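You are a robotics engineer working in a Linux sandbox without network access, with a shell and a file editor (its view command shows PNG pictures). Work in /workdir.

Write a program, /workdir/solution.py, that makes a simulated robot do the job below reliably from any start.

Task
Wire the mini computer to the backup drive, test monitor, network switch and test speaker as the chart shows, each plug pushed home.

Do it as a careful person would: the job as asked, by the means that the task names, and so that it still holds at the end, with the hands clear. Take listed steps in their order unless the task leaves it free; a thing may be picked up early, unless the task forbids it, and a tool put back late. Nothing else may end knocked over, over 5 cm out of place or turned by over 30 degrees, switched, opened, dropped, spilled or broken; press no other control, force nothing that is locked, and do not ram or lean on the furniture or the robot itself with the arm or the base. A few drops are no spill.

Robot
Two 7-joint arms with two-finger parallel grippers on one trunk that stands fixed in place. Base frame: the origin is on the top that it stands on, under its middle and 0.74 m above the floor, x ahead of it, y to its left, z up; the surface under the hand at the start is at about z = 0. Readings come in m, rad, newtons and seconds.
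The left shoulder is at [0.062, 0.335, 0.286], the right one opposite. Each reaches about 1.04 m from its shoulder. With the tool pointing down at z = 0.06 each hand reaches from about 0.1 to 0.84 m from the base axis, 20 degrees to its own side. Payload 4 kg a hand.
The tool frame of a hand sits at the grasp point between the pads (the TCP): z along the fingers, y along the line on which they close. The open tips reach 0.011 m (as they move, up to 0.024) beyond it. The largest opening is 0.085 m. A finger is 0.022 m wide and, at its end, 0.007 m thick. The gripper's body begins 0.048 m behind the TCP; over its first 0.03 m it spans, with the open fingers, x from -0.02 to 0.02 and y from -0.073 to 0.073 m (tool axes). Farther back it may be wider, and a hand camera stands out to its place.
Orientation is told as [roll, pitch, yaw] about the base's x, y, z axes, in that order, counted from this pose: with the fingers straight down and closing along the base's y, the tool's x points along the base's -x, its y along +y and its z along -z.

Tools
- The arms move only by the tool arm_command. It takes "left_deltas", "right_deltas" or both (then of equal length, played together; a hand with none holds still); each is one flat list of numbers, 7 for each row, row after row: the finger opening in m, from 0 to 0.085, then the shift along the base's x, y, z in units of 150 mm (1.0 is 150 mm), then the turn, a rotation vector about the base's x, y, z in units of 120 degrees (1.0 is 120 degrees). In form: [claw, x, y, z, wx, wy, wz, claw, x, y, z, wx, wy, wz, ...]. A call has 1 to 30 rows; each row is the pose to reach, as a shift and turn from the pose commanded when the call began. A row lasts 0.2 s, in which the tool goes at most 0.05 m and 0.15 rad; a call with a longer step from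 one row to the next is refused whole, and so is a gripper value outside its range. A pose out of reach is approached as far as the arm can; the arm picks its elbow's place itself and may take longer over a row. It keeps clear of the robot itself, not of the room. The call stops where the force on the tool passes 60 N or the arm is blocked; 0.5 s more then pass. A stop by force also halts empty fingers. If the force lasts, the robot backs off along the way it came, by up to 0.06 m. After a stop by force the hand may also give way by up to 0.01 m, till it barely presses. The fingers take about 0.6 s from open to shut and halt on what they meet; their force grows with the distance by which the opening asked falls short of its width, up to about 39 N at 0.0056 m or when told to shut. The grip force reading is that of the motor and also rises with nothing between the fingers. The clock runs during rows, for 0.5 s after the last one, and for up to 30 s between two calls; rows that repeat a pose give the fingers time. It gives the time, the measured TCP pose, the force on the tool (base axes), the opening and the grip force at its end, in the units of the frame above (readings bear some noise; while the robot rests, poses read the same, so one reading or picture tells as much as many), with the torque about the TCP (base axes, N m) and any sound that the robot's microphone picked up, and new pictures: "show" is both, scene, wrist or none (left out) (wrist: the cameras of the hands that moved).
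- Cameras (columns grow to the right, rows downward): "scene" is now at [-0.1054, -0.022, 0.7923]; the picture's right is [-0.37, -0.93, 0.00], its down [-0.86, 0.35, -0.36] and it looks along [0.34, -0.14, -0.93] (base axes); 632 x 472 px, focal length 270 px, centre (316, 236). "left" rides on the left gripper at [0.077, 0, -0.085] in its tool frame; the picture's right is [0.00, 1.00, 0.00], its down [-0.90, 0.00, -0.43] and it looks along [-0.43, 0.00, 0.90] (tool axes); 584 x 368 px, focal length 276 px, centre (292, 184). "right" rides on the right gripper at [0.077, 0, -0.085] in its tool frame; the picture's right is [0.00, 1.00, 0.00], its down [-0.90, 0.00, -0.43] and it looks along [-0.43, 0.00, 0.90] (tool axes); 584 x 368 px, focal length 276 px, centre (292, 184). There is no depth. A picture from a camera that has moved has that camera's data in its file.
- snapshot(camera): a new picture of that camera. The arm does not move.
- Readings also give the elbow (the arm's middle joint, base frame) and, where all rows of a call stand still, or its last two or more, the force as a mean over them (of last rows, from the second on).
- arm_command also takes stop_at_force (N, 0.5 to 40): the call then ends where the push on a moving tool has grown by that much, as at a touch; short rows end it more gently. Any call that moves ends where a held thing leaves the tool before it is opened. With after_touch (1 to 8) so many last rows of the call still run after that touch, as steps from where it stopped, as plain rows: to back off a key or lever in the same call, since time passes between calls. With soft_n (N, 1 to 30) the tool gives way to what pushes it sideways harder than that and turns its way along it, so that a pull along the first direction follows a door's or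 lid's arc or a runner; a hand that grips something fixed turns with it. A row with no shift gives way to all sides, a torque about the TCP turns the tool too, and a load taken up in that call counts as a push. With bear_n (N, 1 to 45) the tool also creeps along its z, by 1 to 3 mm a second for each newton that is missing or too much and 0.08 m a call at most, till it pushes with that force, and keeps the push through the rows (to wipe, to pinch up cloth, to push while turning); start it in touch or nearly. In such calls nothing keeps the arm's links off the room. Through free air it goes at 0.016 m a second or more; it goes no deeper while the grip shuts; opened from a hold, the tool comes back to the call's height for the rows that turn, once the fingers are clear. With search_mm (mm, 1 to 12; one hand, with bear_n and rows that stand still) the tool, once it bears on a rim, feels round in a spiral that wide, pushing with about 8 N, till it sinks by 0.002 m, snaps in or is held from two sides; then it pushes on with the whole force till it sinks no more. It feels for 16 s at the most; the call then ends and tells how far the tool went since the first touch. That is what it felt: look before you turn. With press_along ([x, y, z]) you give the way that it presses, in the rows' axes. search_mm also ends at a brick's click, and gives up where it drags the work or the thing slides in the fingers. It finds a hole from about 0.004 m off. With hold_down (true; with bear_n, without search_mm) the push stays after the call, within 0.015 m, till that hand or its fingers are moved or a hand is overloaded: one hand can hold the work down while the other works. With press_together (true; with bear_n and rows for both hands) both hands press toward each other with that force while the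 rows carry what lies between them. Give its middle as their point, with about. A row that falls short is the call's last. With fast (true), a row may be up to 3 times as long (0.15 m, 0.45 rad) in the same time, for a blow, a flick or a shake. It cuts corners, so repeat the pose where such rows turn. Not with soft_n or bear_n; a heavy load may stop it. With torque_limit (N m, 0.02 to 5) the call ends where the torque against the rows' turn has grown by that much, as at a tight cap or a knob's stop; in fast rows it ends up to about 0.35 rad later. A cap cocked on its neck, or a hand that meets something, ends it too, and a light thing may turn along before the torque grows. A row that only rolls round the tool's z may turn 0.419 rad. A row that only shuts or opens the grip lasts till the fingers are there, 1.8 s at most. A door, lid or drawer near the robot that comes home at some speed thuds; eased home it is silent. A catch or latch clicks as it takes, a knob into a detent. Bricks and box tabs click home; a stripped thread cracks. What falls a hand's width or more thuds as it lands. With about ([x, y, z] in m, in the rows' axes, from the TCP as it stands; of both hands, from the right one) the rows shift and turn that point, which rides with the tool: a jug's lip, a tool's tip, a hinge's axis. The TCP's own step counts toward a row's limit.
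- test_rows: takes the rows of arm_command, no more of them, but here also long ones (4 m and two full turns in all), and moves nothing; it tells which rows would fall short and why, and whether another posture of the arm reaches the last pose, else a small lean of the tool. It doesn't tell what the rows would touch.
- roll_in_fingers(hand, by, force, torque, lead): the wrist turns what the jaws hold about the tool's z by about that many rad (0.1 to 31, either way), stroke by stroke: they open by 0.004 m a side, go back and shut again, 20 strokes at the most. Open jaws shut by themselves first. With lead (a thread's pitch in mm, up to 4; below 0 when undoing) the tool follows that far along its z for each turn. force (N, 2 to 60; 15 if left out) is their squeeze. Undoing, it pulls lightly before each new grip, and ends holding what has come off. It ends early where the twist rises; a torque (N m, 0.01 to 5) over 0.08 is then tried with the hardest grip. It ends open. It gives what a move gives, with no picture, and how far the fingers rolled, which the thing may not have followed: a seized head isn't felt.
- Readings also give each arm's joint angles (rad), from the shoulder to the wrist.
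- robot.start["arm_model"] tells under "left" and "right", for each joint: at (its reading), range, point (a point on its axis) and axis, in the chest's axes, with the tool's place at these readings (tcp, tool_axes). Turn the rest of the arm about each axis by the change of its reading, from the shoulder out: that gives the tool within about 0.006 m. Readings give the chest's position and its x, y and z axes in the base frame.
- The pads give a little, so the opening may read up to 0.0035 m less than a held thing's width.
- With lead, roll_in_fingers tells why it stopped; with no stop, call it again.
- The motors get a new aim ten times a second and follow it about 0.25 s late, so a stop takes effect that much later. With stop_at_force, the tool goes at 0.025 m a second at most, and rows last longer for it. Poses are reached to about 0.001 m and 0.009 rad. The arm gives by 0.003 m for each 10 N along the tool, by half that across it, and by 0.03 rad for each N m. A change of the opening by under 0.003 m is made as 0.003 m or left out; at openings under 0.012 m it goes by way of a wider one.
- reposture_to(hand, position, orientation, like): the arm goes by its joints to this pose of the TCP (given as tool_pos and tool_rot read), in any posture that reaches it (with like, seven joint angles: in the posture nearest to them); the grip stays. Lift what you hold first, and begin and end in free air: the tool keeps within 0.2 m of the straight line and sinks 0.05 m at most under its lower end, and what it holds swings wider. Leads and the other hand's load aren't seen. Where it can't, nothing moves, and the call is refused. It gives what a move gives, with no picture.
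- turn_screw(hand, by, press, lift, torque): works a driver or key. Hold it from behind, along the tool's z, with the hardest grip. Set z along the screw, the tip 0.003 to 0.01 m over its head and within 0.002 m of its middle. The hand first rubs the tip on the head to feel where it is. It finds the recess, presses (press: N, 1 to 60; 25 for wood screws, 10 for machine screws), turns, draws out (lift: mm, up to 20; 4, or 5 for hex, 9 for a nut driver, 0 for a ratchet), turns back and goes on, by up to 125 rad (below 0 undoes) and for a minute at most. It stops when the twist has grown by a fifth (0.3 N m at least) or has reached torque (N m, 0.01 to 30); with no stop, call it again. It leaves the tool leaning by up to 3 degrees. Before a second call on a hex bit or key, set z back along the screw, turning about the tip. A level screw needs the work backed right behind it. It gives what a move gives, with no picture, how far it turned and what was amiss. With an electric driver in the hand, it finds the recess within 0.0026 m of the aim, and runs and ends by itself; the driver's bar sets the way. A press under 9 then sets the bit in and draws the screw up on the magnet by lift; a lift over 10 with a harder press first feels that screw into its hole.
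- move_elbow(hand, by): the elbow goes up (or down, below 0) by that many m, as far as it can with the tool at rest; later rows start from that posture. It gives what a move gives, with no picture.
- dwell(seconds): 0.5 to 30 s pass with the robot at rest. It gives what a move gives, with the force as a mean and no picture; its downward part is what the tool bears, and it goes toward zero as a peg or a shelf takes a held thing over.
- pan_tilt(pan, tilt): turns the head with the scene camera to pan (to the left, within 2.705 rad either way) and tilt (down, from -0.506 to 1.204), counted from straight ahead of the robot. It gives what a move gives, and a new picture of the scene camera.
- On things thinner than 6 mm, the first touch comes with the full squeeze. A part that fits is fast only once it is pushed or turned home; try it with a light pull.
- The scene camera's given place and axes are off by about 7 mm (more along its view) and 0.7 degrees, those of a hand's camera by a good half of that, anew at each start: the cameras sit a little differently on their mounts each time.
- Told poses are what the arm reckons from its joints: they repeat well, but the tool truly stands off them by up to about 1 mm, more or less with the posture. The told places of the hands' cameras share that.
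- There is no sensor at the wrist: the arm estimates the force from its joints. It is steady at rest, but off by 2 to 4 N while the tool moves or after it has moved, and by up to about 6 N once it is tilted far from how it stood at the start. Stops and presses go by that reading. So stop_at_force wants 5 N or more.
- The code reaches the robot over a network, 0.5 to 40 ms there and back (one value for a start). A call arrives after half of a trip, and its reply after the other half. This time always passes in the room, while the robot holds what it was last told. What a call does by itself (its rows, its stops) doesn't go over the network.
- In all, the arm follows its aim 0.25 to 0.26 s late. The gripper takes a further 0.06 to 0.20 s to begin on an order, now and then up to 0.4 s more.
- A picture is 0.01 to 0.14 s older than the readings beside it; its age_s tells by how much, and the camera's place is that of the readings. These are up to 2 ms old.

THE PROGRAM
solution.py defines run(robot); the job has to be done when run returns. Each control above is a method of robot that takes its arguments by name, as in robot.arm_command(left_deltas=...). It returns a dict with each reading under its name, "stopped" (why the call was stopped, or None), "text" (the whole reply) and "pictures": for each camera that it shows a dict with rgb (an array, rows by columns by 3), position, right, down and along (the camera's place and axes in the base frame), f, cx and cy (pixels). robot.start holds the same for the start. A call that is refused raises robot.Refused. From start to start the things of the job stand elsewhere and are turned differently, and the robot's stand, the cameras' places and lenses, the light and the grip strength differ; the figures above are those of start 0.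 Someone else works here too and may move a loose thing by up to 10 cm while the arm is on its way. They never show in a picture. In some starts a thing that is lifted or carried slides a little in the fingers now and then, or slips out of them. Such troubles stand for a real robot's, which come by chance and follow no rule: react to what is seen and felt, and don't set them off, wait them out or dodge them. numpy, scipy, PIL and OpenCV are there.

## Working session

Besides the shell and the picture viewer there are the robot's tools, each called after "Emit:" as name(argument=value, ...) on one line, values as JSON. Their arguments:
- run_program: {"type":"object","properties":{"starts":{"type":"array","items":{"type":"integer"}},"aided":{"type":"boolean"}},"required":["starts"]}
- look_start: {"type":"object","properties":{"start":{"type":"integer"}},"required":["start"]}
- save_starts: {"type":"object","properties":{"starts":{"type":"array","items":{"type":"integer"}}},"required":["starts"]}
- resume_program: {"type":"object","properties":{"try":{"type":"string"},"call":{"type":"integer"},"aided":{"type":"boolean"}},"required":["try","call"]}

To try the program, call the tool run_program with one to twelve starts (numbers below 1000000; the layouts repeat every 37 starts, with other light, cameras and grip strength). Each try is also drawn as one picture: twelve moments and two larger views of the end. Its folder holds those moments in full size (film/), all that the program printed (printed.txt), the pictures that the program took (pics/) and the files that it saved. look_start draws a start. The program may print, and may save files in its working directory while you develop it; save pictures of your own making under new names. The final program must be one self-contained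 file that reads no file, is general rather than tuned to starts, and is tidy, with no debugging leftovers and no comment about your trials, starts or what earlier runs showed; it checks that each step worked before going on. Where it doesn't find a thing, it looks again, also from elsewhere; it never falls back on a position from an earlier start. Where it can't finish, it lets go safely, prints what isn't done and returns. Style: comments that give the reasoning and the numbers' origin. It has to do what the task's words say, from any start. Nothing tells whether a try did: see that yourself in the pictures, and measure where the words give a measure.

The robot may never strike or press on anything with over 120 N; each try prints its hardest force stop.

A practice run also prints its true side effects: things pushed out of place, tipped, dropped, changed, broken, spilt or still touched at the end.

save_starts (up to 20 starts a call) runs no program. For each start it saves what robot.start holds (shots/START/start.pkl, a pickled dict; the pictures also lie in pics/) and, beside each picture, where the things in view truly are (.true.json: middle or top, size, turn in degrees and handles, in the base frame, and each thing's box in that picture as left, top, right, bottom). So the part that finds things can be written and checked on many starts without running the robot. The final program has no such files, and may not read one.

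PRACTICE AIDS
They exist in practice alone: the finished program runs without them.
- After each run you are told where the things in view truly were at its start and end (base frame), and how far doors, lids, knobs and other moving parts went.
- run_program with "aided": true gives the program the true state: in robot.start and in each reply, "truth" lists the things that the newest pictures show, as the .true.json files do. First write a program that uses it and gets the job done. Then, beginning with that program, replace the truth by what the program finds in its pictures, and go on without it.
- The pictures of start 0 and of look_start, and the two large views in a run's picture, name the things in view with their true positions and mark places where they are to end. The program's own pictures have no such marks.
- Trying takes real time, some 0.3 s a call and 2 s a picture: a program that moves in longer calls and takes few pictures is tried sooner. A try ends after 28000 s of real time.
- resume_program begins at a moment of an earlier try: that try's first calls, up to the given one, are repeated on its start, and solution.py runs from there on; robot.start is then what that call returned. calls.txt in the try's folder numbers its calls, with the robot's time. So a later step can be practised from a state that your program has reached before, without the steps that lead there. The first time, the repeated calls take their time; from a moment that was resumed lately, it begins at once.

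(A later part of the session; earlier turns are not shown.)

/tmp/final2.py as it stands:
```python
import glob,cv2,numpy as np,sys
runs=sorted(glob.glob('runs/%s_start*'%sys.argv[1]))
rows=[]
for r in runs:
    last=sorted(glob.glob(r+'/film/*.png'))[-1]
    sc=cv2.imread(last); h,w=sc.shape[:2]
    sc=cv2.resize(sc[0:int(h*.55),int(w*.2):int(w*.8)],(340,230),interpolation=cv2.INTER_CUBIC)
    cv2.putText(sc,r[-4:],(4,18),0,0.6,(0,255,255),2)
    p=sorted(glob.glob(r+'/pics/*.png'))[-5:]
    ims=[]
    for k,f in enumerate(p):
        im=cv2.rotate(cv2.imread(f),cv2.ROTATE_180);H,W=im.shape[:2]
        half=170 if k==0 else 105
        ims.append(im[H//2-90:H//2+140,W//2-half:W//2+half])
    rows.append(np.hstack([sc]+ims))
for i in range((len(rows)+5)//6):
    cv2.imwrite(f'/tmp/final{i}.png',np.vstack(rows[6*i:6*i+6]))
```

View /tmp/final0.png

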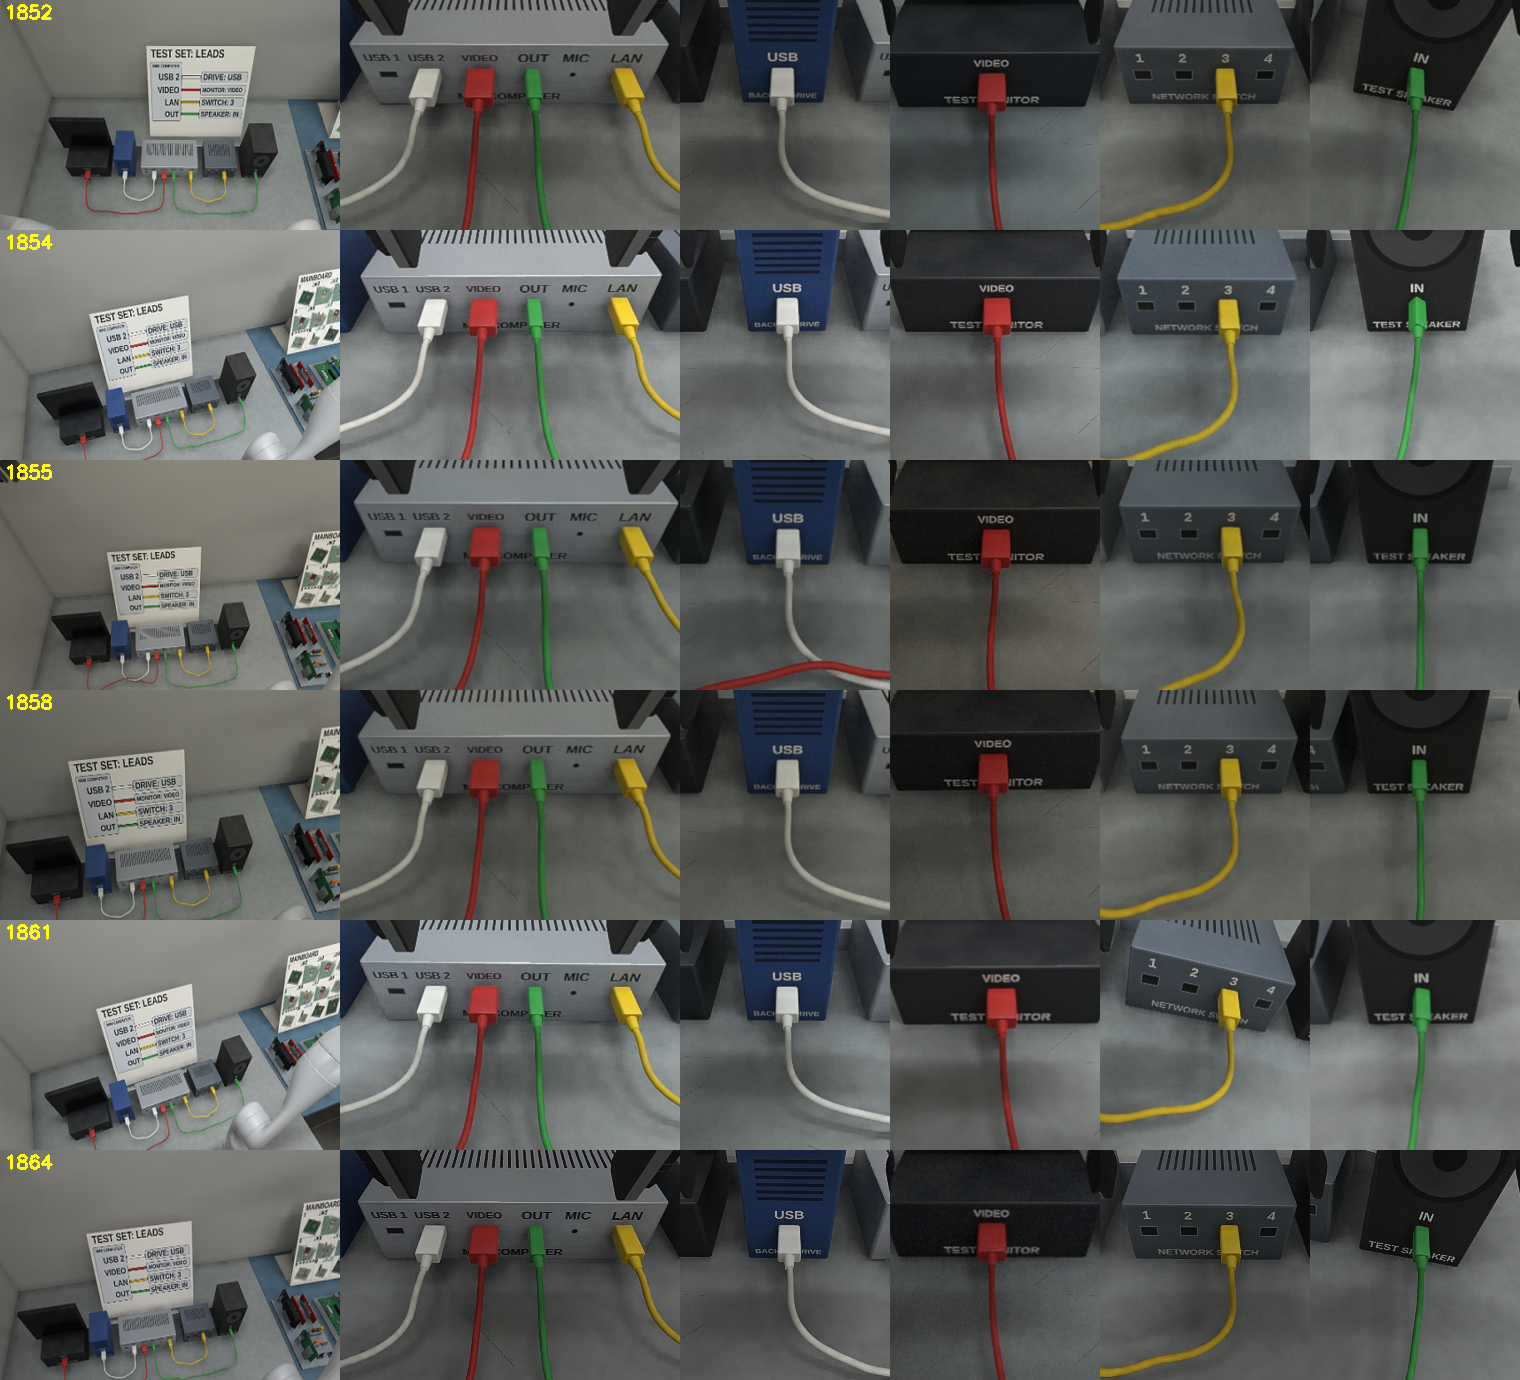

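View /tmp/final1.png

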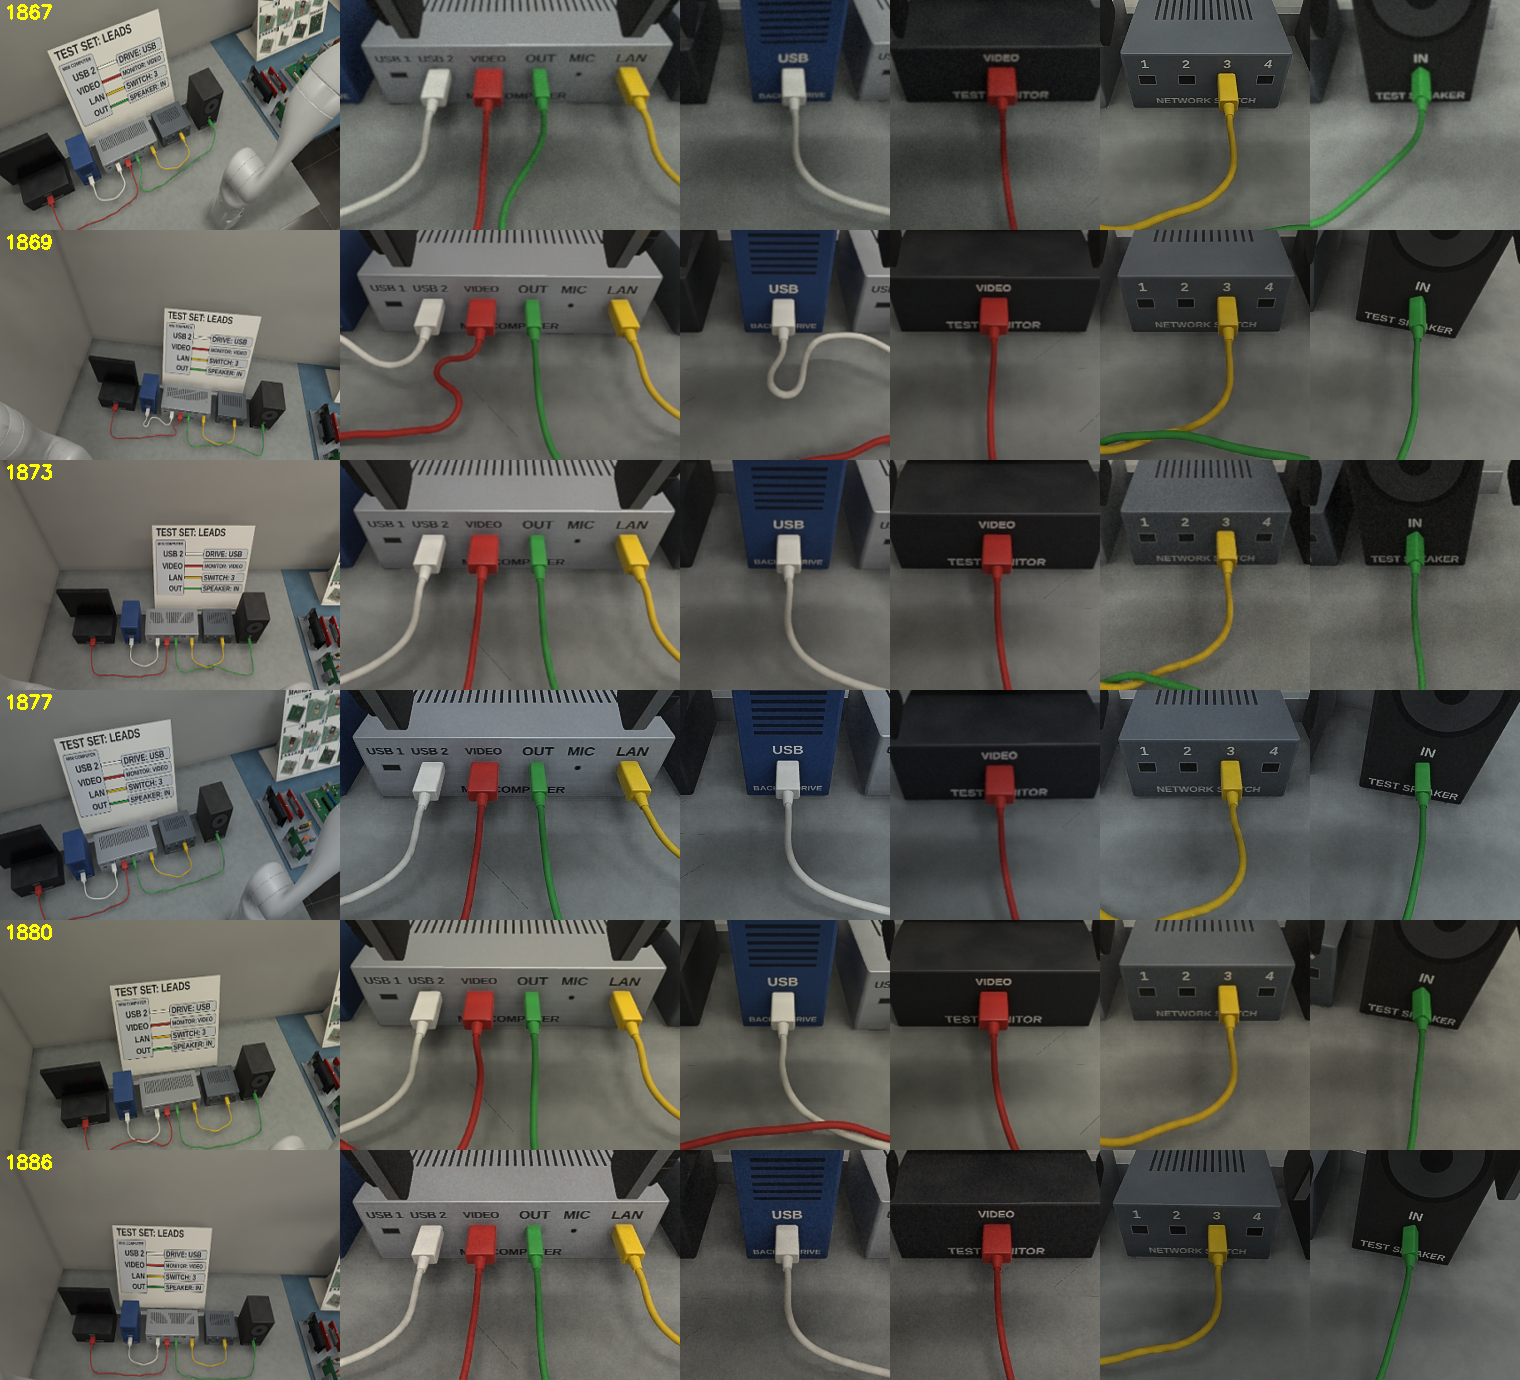

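Emit:
run_program(starts=[2220,2221,2223,2226,2227,2229,2230,2232,2233,2235,2236,2238])

```text
start 2220: the program ran to its end; ended at 1193 s after 483 calls; force stops 0; side effects: none; picture: runs/039_start2220/film.png
truly, at the start (base frame, m): white usb lead middle [0.235, 0.106, 0.003]; white plug middle [0.256, 0.016, 0.006], turned -127.0 degrees; white plug middle [0.328, 0.112, 0.006], turned -127.0 degrees; red video lead middle [0.185, 0.13, 0.003]; red plug middle [0.314, -0.01, 0.006], turned -83.0 degrees; red plug middle [0.273, 0.3, 0.006], turned -83.0 degrees; yellow network lead middle [0.201, -0.213, 0.003]; yellow plug middle [0.285, -0.155, 0.007], turned -99.0 degrees; yellow plug middle [0.264, -0.293, 0.007], turned -99.0 degrees; green audio lead middle [0.2, -0.273, 0.003]; green plug middle [0.29, -0.092, 0.006], turned -83.0 degrees; green plug middle [0.332, -0.426, 0.006], turned -83.0 degrees; test speaker middle [0.447, -0.402, 0.075], turned -101.0 degrees; backup drive middle [0.454, 0.125, 0.055], turned -94.0 degrees; network switch middle [0.428, -0.254, 0.031], turned -91.0 degrees; mini computer middle [0.446, -0.052, 0.032], turned -93.0 degrees
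truly, at the end (base frame, m): white usb lead middle [0.317, 0.066, 0.031]; white plug middle [0.388, 0.009, 0.036], turned -90.0 degrees; white plug middle [0.388, 0.125, 0.036], turned -90.0 degrees; red video lead middle [0.286, 0.133, 0.015]; red plug middle [0.388, -0.031, 0.036], turned -90.0 degrees; red plug middle [0.388, 0.299, 0.036], turned -90.0 degrees; yellow network lead middle [0.314, -0.206, 0.03]; yellow plug middle [0.39, -0.141, 0.036], turned -90.0 degrees; yellow plug middle [0.391, -0.272, 0.036], turned -90.0 degrees; green audio lead middle [0.278, -0.237, 0.013]; green plug middle [0.391, -0.071, 0.036], turned -90.0 degrees; green plug middle [0.391, -0.406, 0.036], turned -90.0 degrees; security module middle [0.232, -0.759, 0.019], turned -90.0 degrees; flash module middle [0.28, -0.759, 0.024], turned -90.0 degrees; network card middle [0.267, -0.697, 0.04], turned -90.0 degrees; coin cell middle [0.28, -0.809, 0.014], turned -90.0 degrees
All plugs are home.

start 2221: the program ran to its end; ended at 1098 s after 458 calls; force stops 0; side effects: none; picture: runs/039_start2221/film.png
truly, at the start (base frame, m): white usb lead middle [0.239, 0.162, 0.003]; white plug middle [0.299, 0.091, 0.006], turned -99.0 degrees; white plug middle [0.318, 0.21, 0.006], turned -99.0 degrees; red video lead middle [0.206, 0.121, 0.003]; red plug middle [0.338, -0.016, 0.006], turned -81.0 degrees; red plug middle [0.288, 0.293, 0.006], turned -81.0 degrees; yellow network lead middle [0.272, -0.205, 0.003]; yellow plug middle [0.357, -0.147, 0.007], turned -99.0 degrees; yellow plug middle [0.335, -0.285, 0.007], turned -99.0 degrees; green audio lead middle [0.173, -0.185, 0.003]; green plug middle [0.241, 0.005, 0.006], turned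 -76.0 degrees; green plug middle [0.322, -0.322, 0.006], turned -76.0 degrees; backup drive middle [0.439, 0.177, 0.055], turned -94.0 degrees; network switch middle [0.458, -0.213, 0.031], turned -90.0 degrees; test monitor middle [0.458, 0.334, 0.101], turned -90.0 degrees; mini computer middle [0.443, -0.003, 0.032], turned -88.0 degrees
truly, at the end (base frame, m): white usb lead middle [0.317, 0.117, 0.032]; white plug middle [0.388, 0.059, 0.036], turned -90.0 degrees; white plug middle [0.388, 0.176, 0.036], turned -90.0 degrees; red video lead middle [0.282, 0.176, 0.015]; red plug middle [0.388, 0.018, 0.036], turned -90.0 degrees; red plug middle [0.388, 0.334, 0.036], turned -90.0 degrees; yellow network lead middle [0.315, -0.16, 0.03]; yellow plug middle [0.39, -0.092, 0.036], turned -90.0 degrees; yellow plug middle [0.39, -0.229, 0.036], turned -90.0 degrees; green audio lead middle [0.287, -0.201, 0.014]; green plug middle [0.391, -0.022, 0.036], turned -90.0 degrees; green plug middle [0.391, -0.381, 0.036], turned -90.0 degrees; security module middle [0.232, -0.709, 0.019], turned -90.0 degrees; coin cell middle [0.28, -0.759, 0.014], turned -90.0 degrees; flash module middle [0.28, -0.709, 0.024], turned -90.0 degrees
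All plugs are home.

start 2223: the program ran to its end; ended at 1193 s after 491 calls; force stops 0; side effects: none; picture: runs/039_start2223/film.png
truly, at the start (base frame, m): white usb lead middle [0.237, 0.156, 0.003]; white plug middle [0.265, 0.067, 0.006], turned -122.0 degrees; white plug middle [0.329, 0.169, 0.006], turned -122.0 degrees; red video lead middle [0.218, 0.199, 0.003]; red plug middle [0.329, 0.057, 0.006], turned -88.0 degrees; red plug middle [0.318, 0.369, 0.006], turned -88.0 degrees; yellow network lead middle [0.206, -0.167, 0.003]; yellow plug middle [0.25, -0.075, 0.007], turned -68.0 degrees; yellow plug middle [0.302, -0.204, 0.007], turned -68.0 degrees; green audio lead middle [0.181, -0.197, 0.003]; green plug middle [0.24, -0.004, 0.006], turned -73.0 degrees; green plug middle [0.337, -0.325, 0.006], turned -73.0 degrees; backup drive middle [0.444, 0.177, 0.055], turned -93.0 degrees; test speaker middle [0.457, -0.364, 0.075], turned -92.0 degrees; network switch middle [0.429, -0.223, 0.031], turned -90.0 degrees; mini computer middle [0.445, -0.003, 0.032], turned -89.0 degrees
truly, at the end (base frame, m): white usb lead middle [0.317, 0.117, 0.031]; white plug middle [0.388, 0.058, 0.036], turned -90.0 degrees; white plug middle [0.388, 0.176, 0.036], turned -90.0 degrees; red video lead middle [0.285, 0.167, 0.015]; red plug middle [0.388, 0.019, 0.036], turned -90.0 degrees; red plug middle [0.388, 0.335, 0.036], turned -90.0 degrees; yellow network lead middle [0.317, -0.166, 0.031]; yellow plug middle [0.39, -0.092, 0.036], turned -90.0 degrees; yellow plug middle [0.391, -0.24, 0.036], turned -90.0 degrees; green audio lead middle [0.282, -0.195, 0.014]; green plug middle [0.391, -0.022, 0.036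], turned -90.0 degrees; green plug middle [0.391, -0.367, 0.036], turned -89.0 degrees; security module middle [0.232, -0.709, 0.019], turned -90.0 degrees; coin cell middle [0.28, -0.759, 0.014], turned -90.0 degrees; flash module middle [0.28, -0.709, 0.024], turned -90.0 degrees
All plugs are home.

start 2226: the program ran to its end; ended at 1050 s after 448 calls; force stops 0; side effects: none; picture: runs/039_start2226/film.png
truly, at the start (base frame, m): white usb lead middle [0.238, 0.115, 0.003]; white plug middle [0.318, 0.068, 0.006], turned -81.0 degrees; white plug middle [0.298, 0.186, 0.006], turned -81.0 degrees; red video lead middle [0.172, 0.145, 0.003]; red plug middle [0.312, 0.016, 0.006], turned -78.0 degrees; red plug middle [0.244, 0.322, 0.006], turned -78.0 degrees; yellow network lead middle [0.197, -0.16, 0.003]; yellow plug middle [0.282, -0.104, 0.007], turned -100.0 degrees; yellow plug middle [0.259, -0.242, 0.007], turned -100.0 degrees; green audio lead middle [0.19, -0.24, 0.003]; green plug middle [0.271, -0.055, 0.006], turned -80.0 degrees; green plug middle [0.33, -0.386, 0.006], turned -80.0 degrees; test speaker middle [0.448, -0.362, 0.075], turned -93.0 degrees; backup drive middle [0.435, 0.177, 0.055], turned -94.0 degrees; network switch middle [0.441, -0.217, 0.031], turned -106.0 degrees; mini computer middle [0.458, -0.001, 0.032], turned -90.0 degrees
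truly, at the end (base frame, m): white usb lead middle [0.317, 0.118, 0.031]; white plug middle [0.388, 0.061, 0.036], turned -90.0 degrees; white plug middle [0.388, 0.175, 0.036], turned -90.0 degrees; red video lead middle [0.281, 0.178, 0.015]; red plug middle [0.388, 0.021, 0.036], turned -90.0 degrees; red plug middle [0.388, 0.336, 0.036], turned -90.0 degrees; yellow network lead middle [0.317, -0.163, 0.031]; yellow plug middle [0.391, -0.089, 0.036], turned -90.0 degrees; yellow plug middle [0.391, -0.236, 0.036], turned -90.0 degrees; green audio lead middle [0.283, -0.192, 0.014]; green plug middle [0.391, -0.019, 0.036], turned -90.0 degrees; green plug middle [0.391, -0.365, 0.036], turned -90.0 degrees; security module middle [0.232, -0.709, 0.019], turned -90.0 degrees; coin cell middle [0.28, -0.759, 0.014], turned -90.0 degrees; flash module middle [0.28, -0.709, 0.024], turned -90.0 degrees
All plugs are home.

start 2227: the program ran to its end; ended at 995 s after 427 calls; force stops 0; side effects: none; picture: runs/039_start2227/film.png
truly, at the start (base frame, m): white usb lead middle [0.23, 0.14, 0.003]; white plug middle [0.289, 0.068, 0.006], turned -99.0 degrees; white plug middle [0.31, 0.187, 0.006], turned -101.0 degrees; red video lead middle [0.229, 0.174, 0.003]; red plug middle [0.33, 0.01, 0.006], turned -95.0 degrees; red plug middle [0.35, 0.322, 0.006], turned -94.0 degrees; yellow network lead middle [0.208, -0.11, 0.005]; yellow plug middle [0.299, -0.06, 0.007], turned -103.0 degrees; yellow plug middle [0.263, -0.195, 0.007], turned -104.0 degrees; green audio lead middle [0.201, -0.191, 0.003]; green plug middle [0.315, -0.024, 0.006], turned -89.0 degrees; green plug middle [0.313, -0.36, 0.006], turned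 -90.0 degrees; backup drive middle [0.458, 0.181, 0.055], turned -90.0 degrees; test monitor middle [0.458, 0.334, 0.101], turned -90.0 degrees; network switch middle [0.44, -0.209, 0.031], turned -89.0 degrees; test speaker middle [0.445, -0.352, 0.075], turned -94.0 degrees
truly, at the end (base frame, m): white usb lead middle [0.319, 0.118, 0.032]; white plug middle [0.388, 0.054, 0.036], turned -90.0 degrees; white plug middle [0.388, 0.181, 0.036], turned -90.0 degrees; red video lead middle [0.283, 0.174, 0.014]; red plug middle [0.388, 0.014, 0.036], turned -90.0 degrees; red plug middle [0.388, 0.335, 0.036], turned -90.0 degrees; yellow network lead middle [0.314, -0.161, 0.03]; yellow plug middle [0.39, -0.096, 0.036], turned -91.0 degrees; yellow plug middle [0.39, -0.227, 0.036], turned -90.0 degrees; green audio lead middle [0.277, -0.19, 0.014]; green plug middle [0.391, -0.026, 0.036], turned -90.0 degrees; green plug middle [0.391, -0.354, 0.036], turned -90.0 degrees; security module middle [0.232, -0.709, 0.019], turned -90.0 degrees; coin cell middle [0.28, -0.759, 0.014], turned -90.0 degrees; flash module middle [0.28, -0.709, 0.024], turned -90.0 degrees
All plugs are home.

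start 2229: the program ran to its end; ended at 1271 s after 492 calls; force stops 0; side effects: none; picture: runs/039_start2229/film.png
truly, at the start (base frame, m): white usb lead middle [0.235, -0.044, 0.003]; white plug middle [0.325, -0.067, 0.006], turned -64.0 degrees; white plug middle [0.273, 0.041, 0.006], turned -64.0 degrees; red video lead middle [0.167, 0.043, 0.003]; red plug middle [0.27, -0.118, 0.006], turned -92.0 degrees; red plug middle [0.282, 0.195, 0.006], turned -92.0 degrees; yellow network lead middle [0.234, -0.364, 0.003]; yellow plug middle [0.3, -0.285, 0.007], turned -84.0 degrees; yellow plug middle [0.316, -0.424, 0.007], turned -82.0 degrees; green audio lead middle [0.228, -0.329, 0.003]; green plug middle [0.341, -0.161, 0.006], turned -90.0 degrees; green plug middle [0.343, -0.497, 0.006], turned -90.0 degrees; test speaker middle [0.448, -0.504, 0.075], turned -93.0 degrees; backup drive middle [0.425, 0.021, 0.055], turned -86.0 degrees; mini computer middle [0.453, -0.158, 0.032], turned -92.0 degrees; wiring chart middle [0.661, -0.182, 0.133], turned -86.0 degrees
truly, at the end (base frame, m): white usb lead middle [0.318, -0.038, 0.032]; white plug middle [0.388, -0.098, 0.036], turned -90.0 degrees; white plug middle [0.388, 0.023, 0.036], turned -90.0 degrees; red video lead middle [0.283, 0.023, 0.015]; red plug middle [0.388, -0.138, 0.036], turned -90.0 degrees; red plug middle [0.388, 0.185, 0.036], turned -90.0 degrees; yellow network lead middle [0.315, -0.314, 0.03]; yellow plug middle [0.39, -0.247, 0.036], turned -90.0 degrees; yellow plug middle [0.39, -0.382, 0.036], turned -90.0 degrees; green audio lead middle [0.276, -0.339, 0.013]; green plug middle [0.391, -0.178, 0.036], turned -90.0 degrees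; green plug middle [0.391, -0.504, 0.036], turned -90.0 degrees; network card middle [0.267, -0.797, 0.04], turned -90.0 degrees; security module middle [0.232, -0.859, 0.019], turned -90.0 degrees; flash module middle [0.28, -0.859, 0.024], turned -90.0 degrees; coin cell middle [0.28, -0.909, 0.014], turned -90.0 degrees
All plugs are home.

start 2230: the program ran to its end; ended at 1100 s after 466 calls; force stops 0; side effects: none; picture: runs/039_start2230/film.png
truly, at the start (base frame, m): white usb lead middle [0.229, 0.127, 0.005]; white plug middle [0.308, 0.077, 0.006], turned -83.0 degrees; white plug middle [0.293, 0.192, 0.006], turned -84.0 degrees; red video lead middle [0.231, 0.182, 0.004]; red plug middle [0.326, 0.022, 0.006], turned -89.0 degrees; red plug middle [0.347, 0.334, 0.006], turned -92.0 degrees; yellow network lead middle [0.224, -0.156, 0.003]; yellow plug middle [0.302, -0.089, 0.007], turned -93.0 degrees; yellow plug middle [0.295, -0.229, 0.007], turned -93.0 degrees; green audio lead middle [0.183, -0.206, 0.003]; green plug middle [0.302, -0.043, 0.006], turned -92.0 degrees; green plug middle [0.288, -0.379, 0.006], turned -92.0 degrees; test speaker middle [0.45, -0.356, 0.075], turned -91.0 degrees; backup drive middle [0.43, 0.172, 0.055], turned -87.0 degrees; network switch middle [0.441, -0.218, 0.031], turned -93.0 degrees; test monitor middle [0.446, 0.339, 0.101], turned -89.0 degrees
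truly, at the end (base frame, m): white usb lead middle [0.316, 0.117, 0.029]; white plug middle [0.388, 0.061, 0.036], turned -90.0 degrees; white plug middle [0.388, 0.172, 0.037], turned -90.0 degrees; red video lead middle [0.297, 0.179, 0.022]; red plug middle [0.388, 0.021, 0.036], turned -90.0 degrees; red plug middle [0.388, 0.341, 0.037], turned -90.0 degrees; yellow network lead middle [0.317, -0.162, 0.031]; yellow plug middle [0.39, -0.089, 0.036], turned -90.0 degrees; yellow plug middle [0.391, -0.235, 0.036], turned -90.0 degrees; green audio lead middle [0.28, -0.188, 0.014]; green plug middle [0.391, -0.019, 0.036], turned -90.0 degrees; green plug middle [0.391, -0.357, 0.036], turned -90.0 degrees; security module middle [0.232, -0.709, 0.019], turned -90.0 degrees; coin cell middle [0.28, -0.759, 0.014], turned -90.0 degrees; flash module middle [0.28, -0.709, 0.024], turned -90.0 degrees
Setback: the right arm was stopped on its way
All plugs are home.

start 2232: the program ran to its end; ended at 1177 s after 480 calls; force stops 0; side effects: none; picture: runs/039_start2232/film.png
truly, at the start (base frame, m): white usb lead middle [0.232, 0.049, 0.003]; white plug middle [0.292, -0.023, 0.006], turned -100.0 degrees; white plug middle [0.313, 0.095, 0.006], turned -100.0 degrees; red video lead middle [0.181, 0.04, 0.003]; red plug middle [0.321, -0.089, 0.006], turned -78.0 degrees; red plug middle [0.254, 0.216, 0.006], turned -78.0 degrees; yellow network lead middle [0.218, -0.267, 0.003]; yellow plug middle [0.284, -0.188, 0.007], turned -83.0 degrees; yellow plug middle [0.301, -0.328, 0.007], turned -83.0 degrees; green audio lead middle [0.167, -0.3, 0.003]; green plug middle [0.247, -0.115, 0.006], turned -80.0 degrees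; green plug middle [0.307, -0.446, 0.006], turned -80.0 degrees; test speaker middle [0.448, -0.448, 0.075], turned -97.0 degrees; backup drive middle [0.436, 0.072, 0.055], turned -96.0 degrees; network switch middle [0.458, -0.313, 0.031], turned -90.0 degrees; mini computer middle [0.45, -0.111, 0.032], turned -92.0 degrees
truly, at the end (base frame, m): white usb lead middle [0.317, 0.009, 0.031]; white plug middle [0.388, -0.05, 0.036], turned -90.0 degrees; white plug middle [0.388, 0.069, 0.036], turned -90.0 degrees; red video lead middle [0.284, 0.072, 0.015]; red plug middle [0.388, -0.09, 0.036], turned -90.0 degrees; red plug middle [0.388, 0.235, 0.036], turned -90.0 degrees; yellow network lead middle [0.314, -0.265, 0.03]; yellow plug middle [0.39, -0.2, 0.036], turned -91.0 degrees; yellow plug middle [0.391, -0.33, 0.036], turned -90.0 degrees; green audio lead middle [0.275, -0.289, 0.013]; green plug middle [0.391, -0.13, 0.036], turned -90.0 degrees; green plug middle [0.391, -0.452, 0.036], turned -90.0 degrees; security module middle [0.232, -0.809, 0.019], turned -90.0 degrees; network card middle [0.267, -0.747, 0.04], turned -90.0 degrees; flash module middle [0.28, -0.809, 0.024], turned -90.0 degrees; coin cell middle [0.28, -0.859, 0.014], turned -90.0 degrees
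All plugs are home.

start 2233: the program ran to its end; ended at 1187 s after 488 calls; force stops 0; side effects: none; picture: runs/039_start2233/film.png
truly, at the start (base frame, m): white usb lead middle [0.232, 0.148, 0.003]; white plug middle [0.292, 0.077, 0.006], turned -100.0 degrees; white plug middle [0.312, 0.196, 0.006], turned -100.0 degrees; red video lead middle [0.195, 0.156, 0.003]; red plug middle [0.325, 0.017, 0.006], turned -82.0 degrees; red plug middle [0.281, 0.327, 0.006], turned -82.0 degrees; yellow network lead middle [0.19, -0.155, 0.003]; yellow plug middle [0.273, -0.095, 0.007], turned -97.0 degrees; yellow plug middle [0.255, -0.234, 0.007], turned -97.0 degrees; green audio lead middle [0.158, -0.209, 0.003]; green plug middle [0.227, -0.019, 0.006], turned -76.0 degrees; green plug middle [0.307, -0.345, 0.006], turned -76.0 degrees; backup drive middle [0.431, 0.175, 0.055], turned -95.0 degrees; test monitor middle [0.435, 0.337, 0.101], turned -90.0 degrees; network switch middle [0.449, -0.217, 0.031], turned -86.0 degrees; test speaker middle [0.44, -0.365, 0.075], turned -99.0 degrees
truly, at the end (base frame, m): white usb lead middle [0.316, 0.118, 0.031]; white plug middle [0.388, 0.063, 0.036], turned -90.0 degrees; white plug middle [0.388, 0.172, 0.036], turned -90.0 degrees; red video lead middle [0.281, 0.18, 0.015]; red plug middle [0.388, 0.023, 0.036], turned -90.0 degrees; red plug middle [0.388, 0.338, 0.036], turned -90.0 degrees; yellow network lead middle [0.317, -0.16, 0.031]; yellow plug middle [0.39, -0.087, 0.036], turned -90.0 degrees; yellow plug middle [0.39, -0.233, 0.036], turned -90.0 degrees; green audio lead middle [0.284, -0.192, 0.014]; green plug middle [0.391, -0.017, 0.036],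 turned -90.0 degrees; green plug middle [0.391, -0.368, 0.036], turned -90.0 degrees; security module middle [0.232, -0.709, 0.019], turned -90.0 degrees; coin cell middle [0.28, -0.759, 0.014], turned -90.0 degrees; flash module middle [0.28, -0.709, 0.024], turned -90.0 degrees
All plugs are home.

start 2235: the program ran to its end; ended at 1109 s after 454 calls; force stops 0; side effects: none; picture: runs/039_start2235/film.png
truly, at the start (base frame, m): white usb lead middle [0.163, 0.055, 0.003]; white plug middle [0.222, -0.016, 0.006], turned -100.0 degrees; white plug middle [0.244, 0.102, 0.006], turned -100.0 degrees; red video lead middle [0.131, 0.057, 0.003]; red plug middle [0.294, -0.042, 0.006], turned -66.0 degrees; red plug middle [0.167, 0.245, 0.006], turned -66.0 degrees; yellow network lead middle [0.219, -0.272, 0.003]; yellow plug middle [0.296, -0.204, 0.007], turned -92.0 degrees; yellow plug middle [0.292, -0.344, 0.007], turned -92.0 degrees; green audio lead middle [0.159, -0.29, 0.003]; green plug middle [0.296, -0.142, 0.006], turned -99.0 degrees; green plug middle [0.244, -0.474, 0.006], turned -99.0 degrees; test speaker middle [0.4, -0.458, 0.075], turned -87.0 degrees; wiring chart middle [0.608, -0.115, 0.133], turned -89.0 degrees; mini computer middle [0.408, -0.101, 0.032], turned -90.0 degrees; backup drive middle [0.394, 0.079, 0.055], turned -90.0 degrees
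truly, at the end (base frame, m): white usb lead middle [0.267, 0.019, 0.031]; white plug middle [0.338, -0.039, 0.036], turned -90.0 degrees; white plug middle [0.338, 0.078, 0.036], turned -90.0 degrees; red video lead middle [0.231, 0.077, 0.015]; red plug middle [0.338, -0.08, 0.036], turned -90.0 degrees; red plug middle [0.338, 0.235, 0.036], turned -90.0 degrees; yellow network lead middle [0.264, -0.254, 0.03]; yellow plug middle [0.34, -0.189, 0.036], turned -90.0 degrees; yellow plug middle [0.34, -0.32, 0.036], turned -90.0 degrees; green audio lead middle [0.229, -0.286, 0.013]; green plug middle [0.341, -0.119, 0.036], turned -90.0 degrees; green plug middle [0.341, -0.459, 0.036], turned -90.0 degrees; network card middle [0.217, -0.747, 0.04], turned -90.0 degrees; security module middle [0.182, -0.809, 0.019], turned -90.0 degrees; flash module middle [0.23, -0.809, 0.024], turned -90.0 degrees; coin cell middle [0.23, -0.859, 0.014], turned -90.0 degrees
All plugs are home.

start 2236: the program ran to its end; ended at 1043 s after 433 calls; force stops 0; side effects: none; picture: runs/039_start2236/film.png
truly, at the start (base frame, m): white usb lead middle [0.214, 0.131, 0.003]; white plug middle [0.293, 0.081, 0.006], turned -82.0 degrees; white plug middle [0.276, 0.2, 0.006], turned -82.0 degrees; red video lead middle [0.171, 0.192, 0.003]; red plug middle [0.278, 0.033, 0.006], turned -91.0 degrees; red plug middle [0.283, 0.346, 0.006], turned -91.0 degrees; yellow network lead middle [0.216, -0.166, 0.003]; yellow plug middle [0.298, -0.105, 0.007], turned -96.0 degrees; yellow plug middle [0.283, -0.244, 0.007], turned -96.0 degrees; green audio lead middle [0.177, -0.212, 0.003]; green plug middle [0.288, -0.043, 0.006], turned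 -90.0 degrees; green plug middle [0.289, -0.379, 0.006], turned -90.0 degrees; backup drive middle [0.458, 0.181, 0.055], turned -90.0 degrees; test speaker middle [0.449, -0.349, 0.075], turned -94.0 degrees; network switch middle [0.453, -0.207, 0.031], turned -96.0 degrees; test monitor middle [0.438, 0.342, 0.101], turned -99.0 degrees
truly, at the end (base frame, m): white usb lead middle [0.316, 0.127, 0.031]; white plug middle [0.388, 0.073, 0.036], turned -89.0 degrees; white plug middle [0.388, 0.182, 0.036], turned -90.0 degrees; red video lead middle [0.279, 0.187, 0.014]; red plug middle [0.388, 0.033, 0.036], turned -90.0 degrees; red plug middle [0.388, 0.342, 0.036], turned -90.0 degrees; yellow network lead middle [0.317, -0.15, 0.031]; yellow plug middle [0.391, -0.077, 0.036], turned -90.0 degrees; yellow plug middle [0.391, -0.224, 0.036], turned -90.0 degrees; green audio lead middle [0.282, -0.178, 0.014]; green plug middle [0.391, -0.007, 0.036], turned -90.0 degrees; green plug middle [0.391, -0.35, 0.036], turned -90.0 degrees; security module middle [0.232, -0.709, 0.019], turned -90.0 degrees; coin cell middle [0.28, -0.759, 0.014], turned -90.0 degrees; flash module middle [0.28, -0.709, 0.024], turned -90.0 degrees
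All plugs are home.

start 2238: the program ran to its end; ended at 1076 s after 464 calls; force stops 0; side effects: none; picture: runs/039_start2238/film.png
truly, at the start (base frame, m): white usb lead middle [0.231, 0.12, 0.003]; white plug middle [0.311, 0.072, 0.006], turned -81.0 degrees; white plug middle [0.291, 0.191, 0.006], turned -81.0 degrees; red video lead middle [0.18, 0.161, 0.003]; red plug middle [0.297, 0.011, 0.006], turned -87.0 degrees; red plug middle [0.279, 0.323, 0.006], turned -87.0 degrees; yellow network lead middle [0.263, -0.159, 0.003]; yellow plug middle [0.345, -0.097, 0.007], turned -96.0 degrees; yellow plug middle [0.331, -0.236, 0.007], turned -96.0 degrees; green audio lead middle [0.168, -0.2, 0.003]; green plug middle [0.27, -0.026, 0.006], turned -87.0 degrees; green plug middle [0.289, -0.362, 0.006], turned -87.0 degrees; test speaker middle [0.451, -0.364, 0.075], turned -95.0 degrees; network switch middle [0.451, -0.203, 0.031], turned -89.0 degrees; backup drive middle [0.458, 0.18, 0.055], turned -91.0 degrees; wiring chart middle [0.673, -0.08, 0.133], turned -89.0 degrees
truly, at the end (base frame, m): white usb lead middle [0.317, 0.124, 0.031]; white plug middle [0.388, 0.067, 0.036], turned -90.0 degrees; white plug middle [0.388, 0.181, 0.036], turned -91.0 degrees; red video lead middle [0.28, 0.18, 0.015]; red plug middle [0.388, 0.027, 0.036], turned -90.0 degrees; red plug middle [0.388, 0.334, 0.036], turned -90.0 degrees; yellow network lead middle [0.315, -0.152, 0.029]; yellow plug middle [0.39, -0.084, 0.036], turned -90.0 degrees; yellow plug middle [0.39, -0.221, 0.036], turned -90.0 degrees; green audio lead middle [0.284, -0.189, 0.014]; green plug middle [0.391, -0.014, 0.036], turned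 -90.0 degrees; green plug middle [0.391, -0.366, 0.036], turned -90.0 degrees; security module middle [0.232, -0.709, 0.019], turned -90.0 degrees; coin cell middle [0.28, -0.759, 0.014], turned -90.0 degrees; flash module middle [0.28, -0.709, 0.024], turned -90.0 degrees
All plugs are home.
```

```bash
cd /workdir && cmp solution.py solution_038.py && cmp solution.py runs/039_start2238/solution.py && echo same; python3 /tmp/final2.py 039; grep -H Setback runs/03[89]_start*/printed.txt
```

```text
same
runs/038_start1855/printed.txt:Setback: the plug has tipped in the fingers
runs/038_start1864/printed.txt:Setback: the plug has slid in the fingers
runs/038_start1880/printed.txt:Setback: the left arm was stopped on its way
runs/038_start1880/printed.txt:Setback: the plug has slid in the fingers
runs/039_start2230/printed.txt:Setback: the right arm was stopped on its way
```

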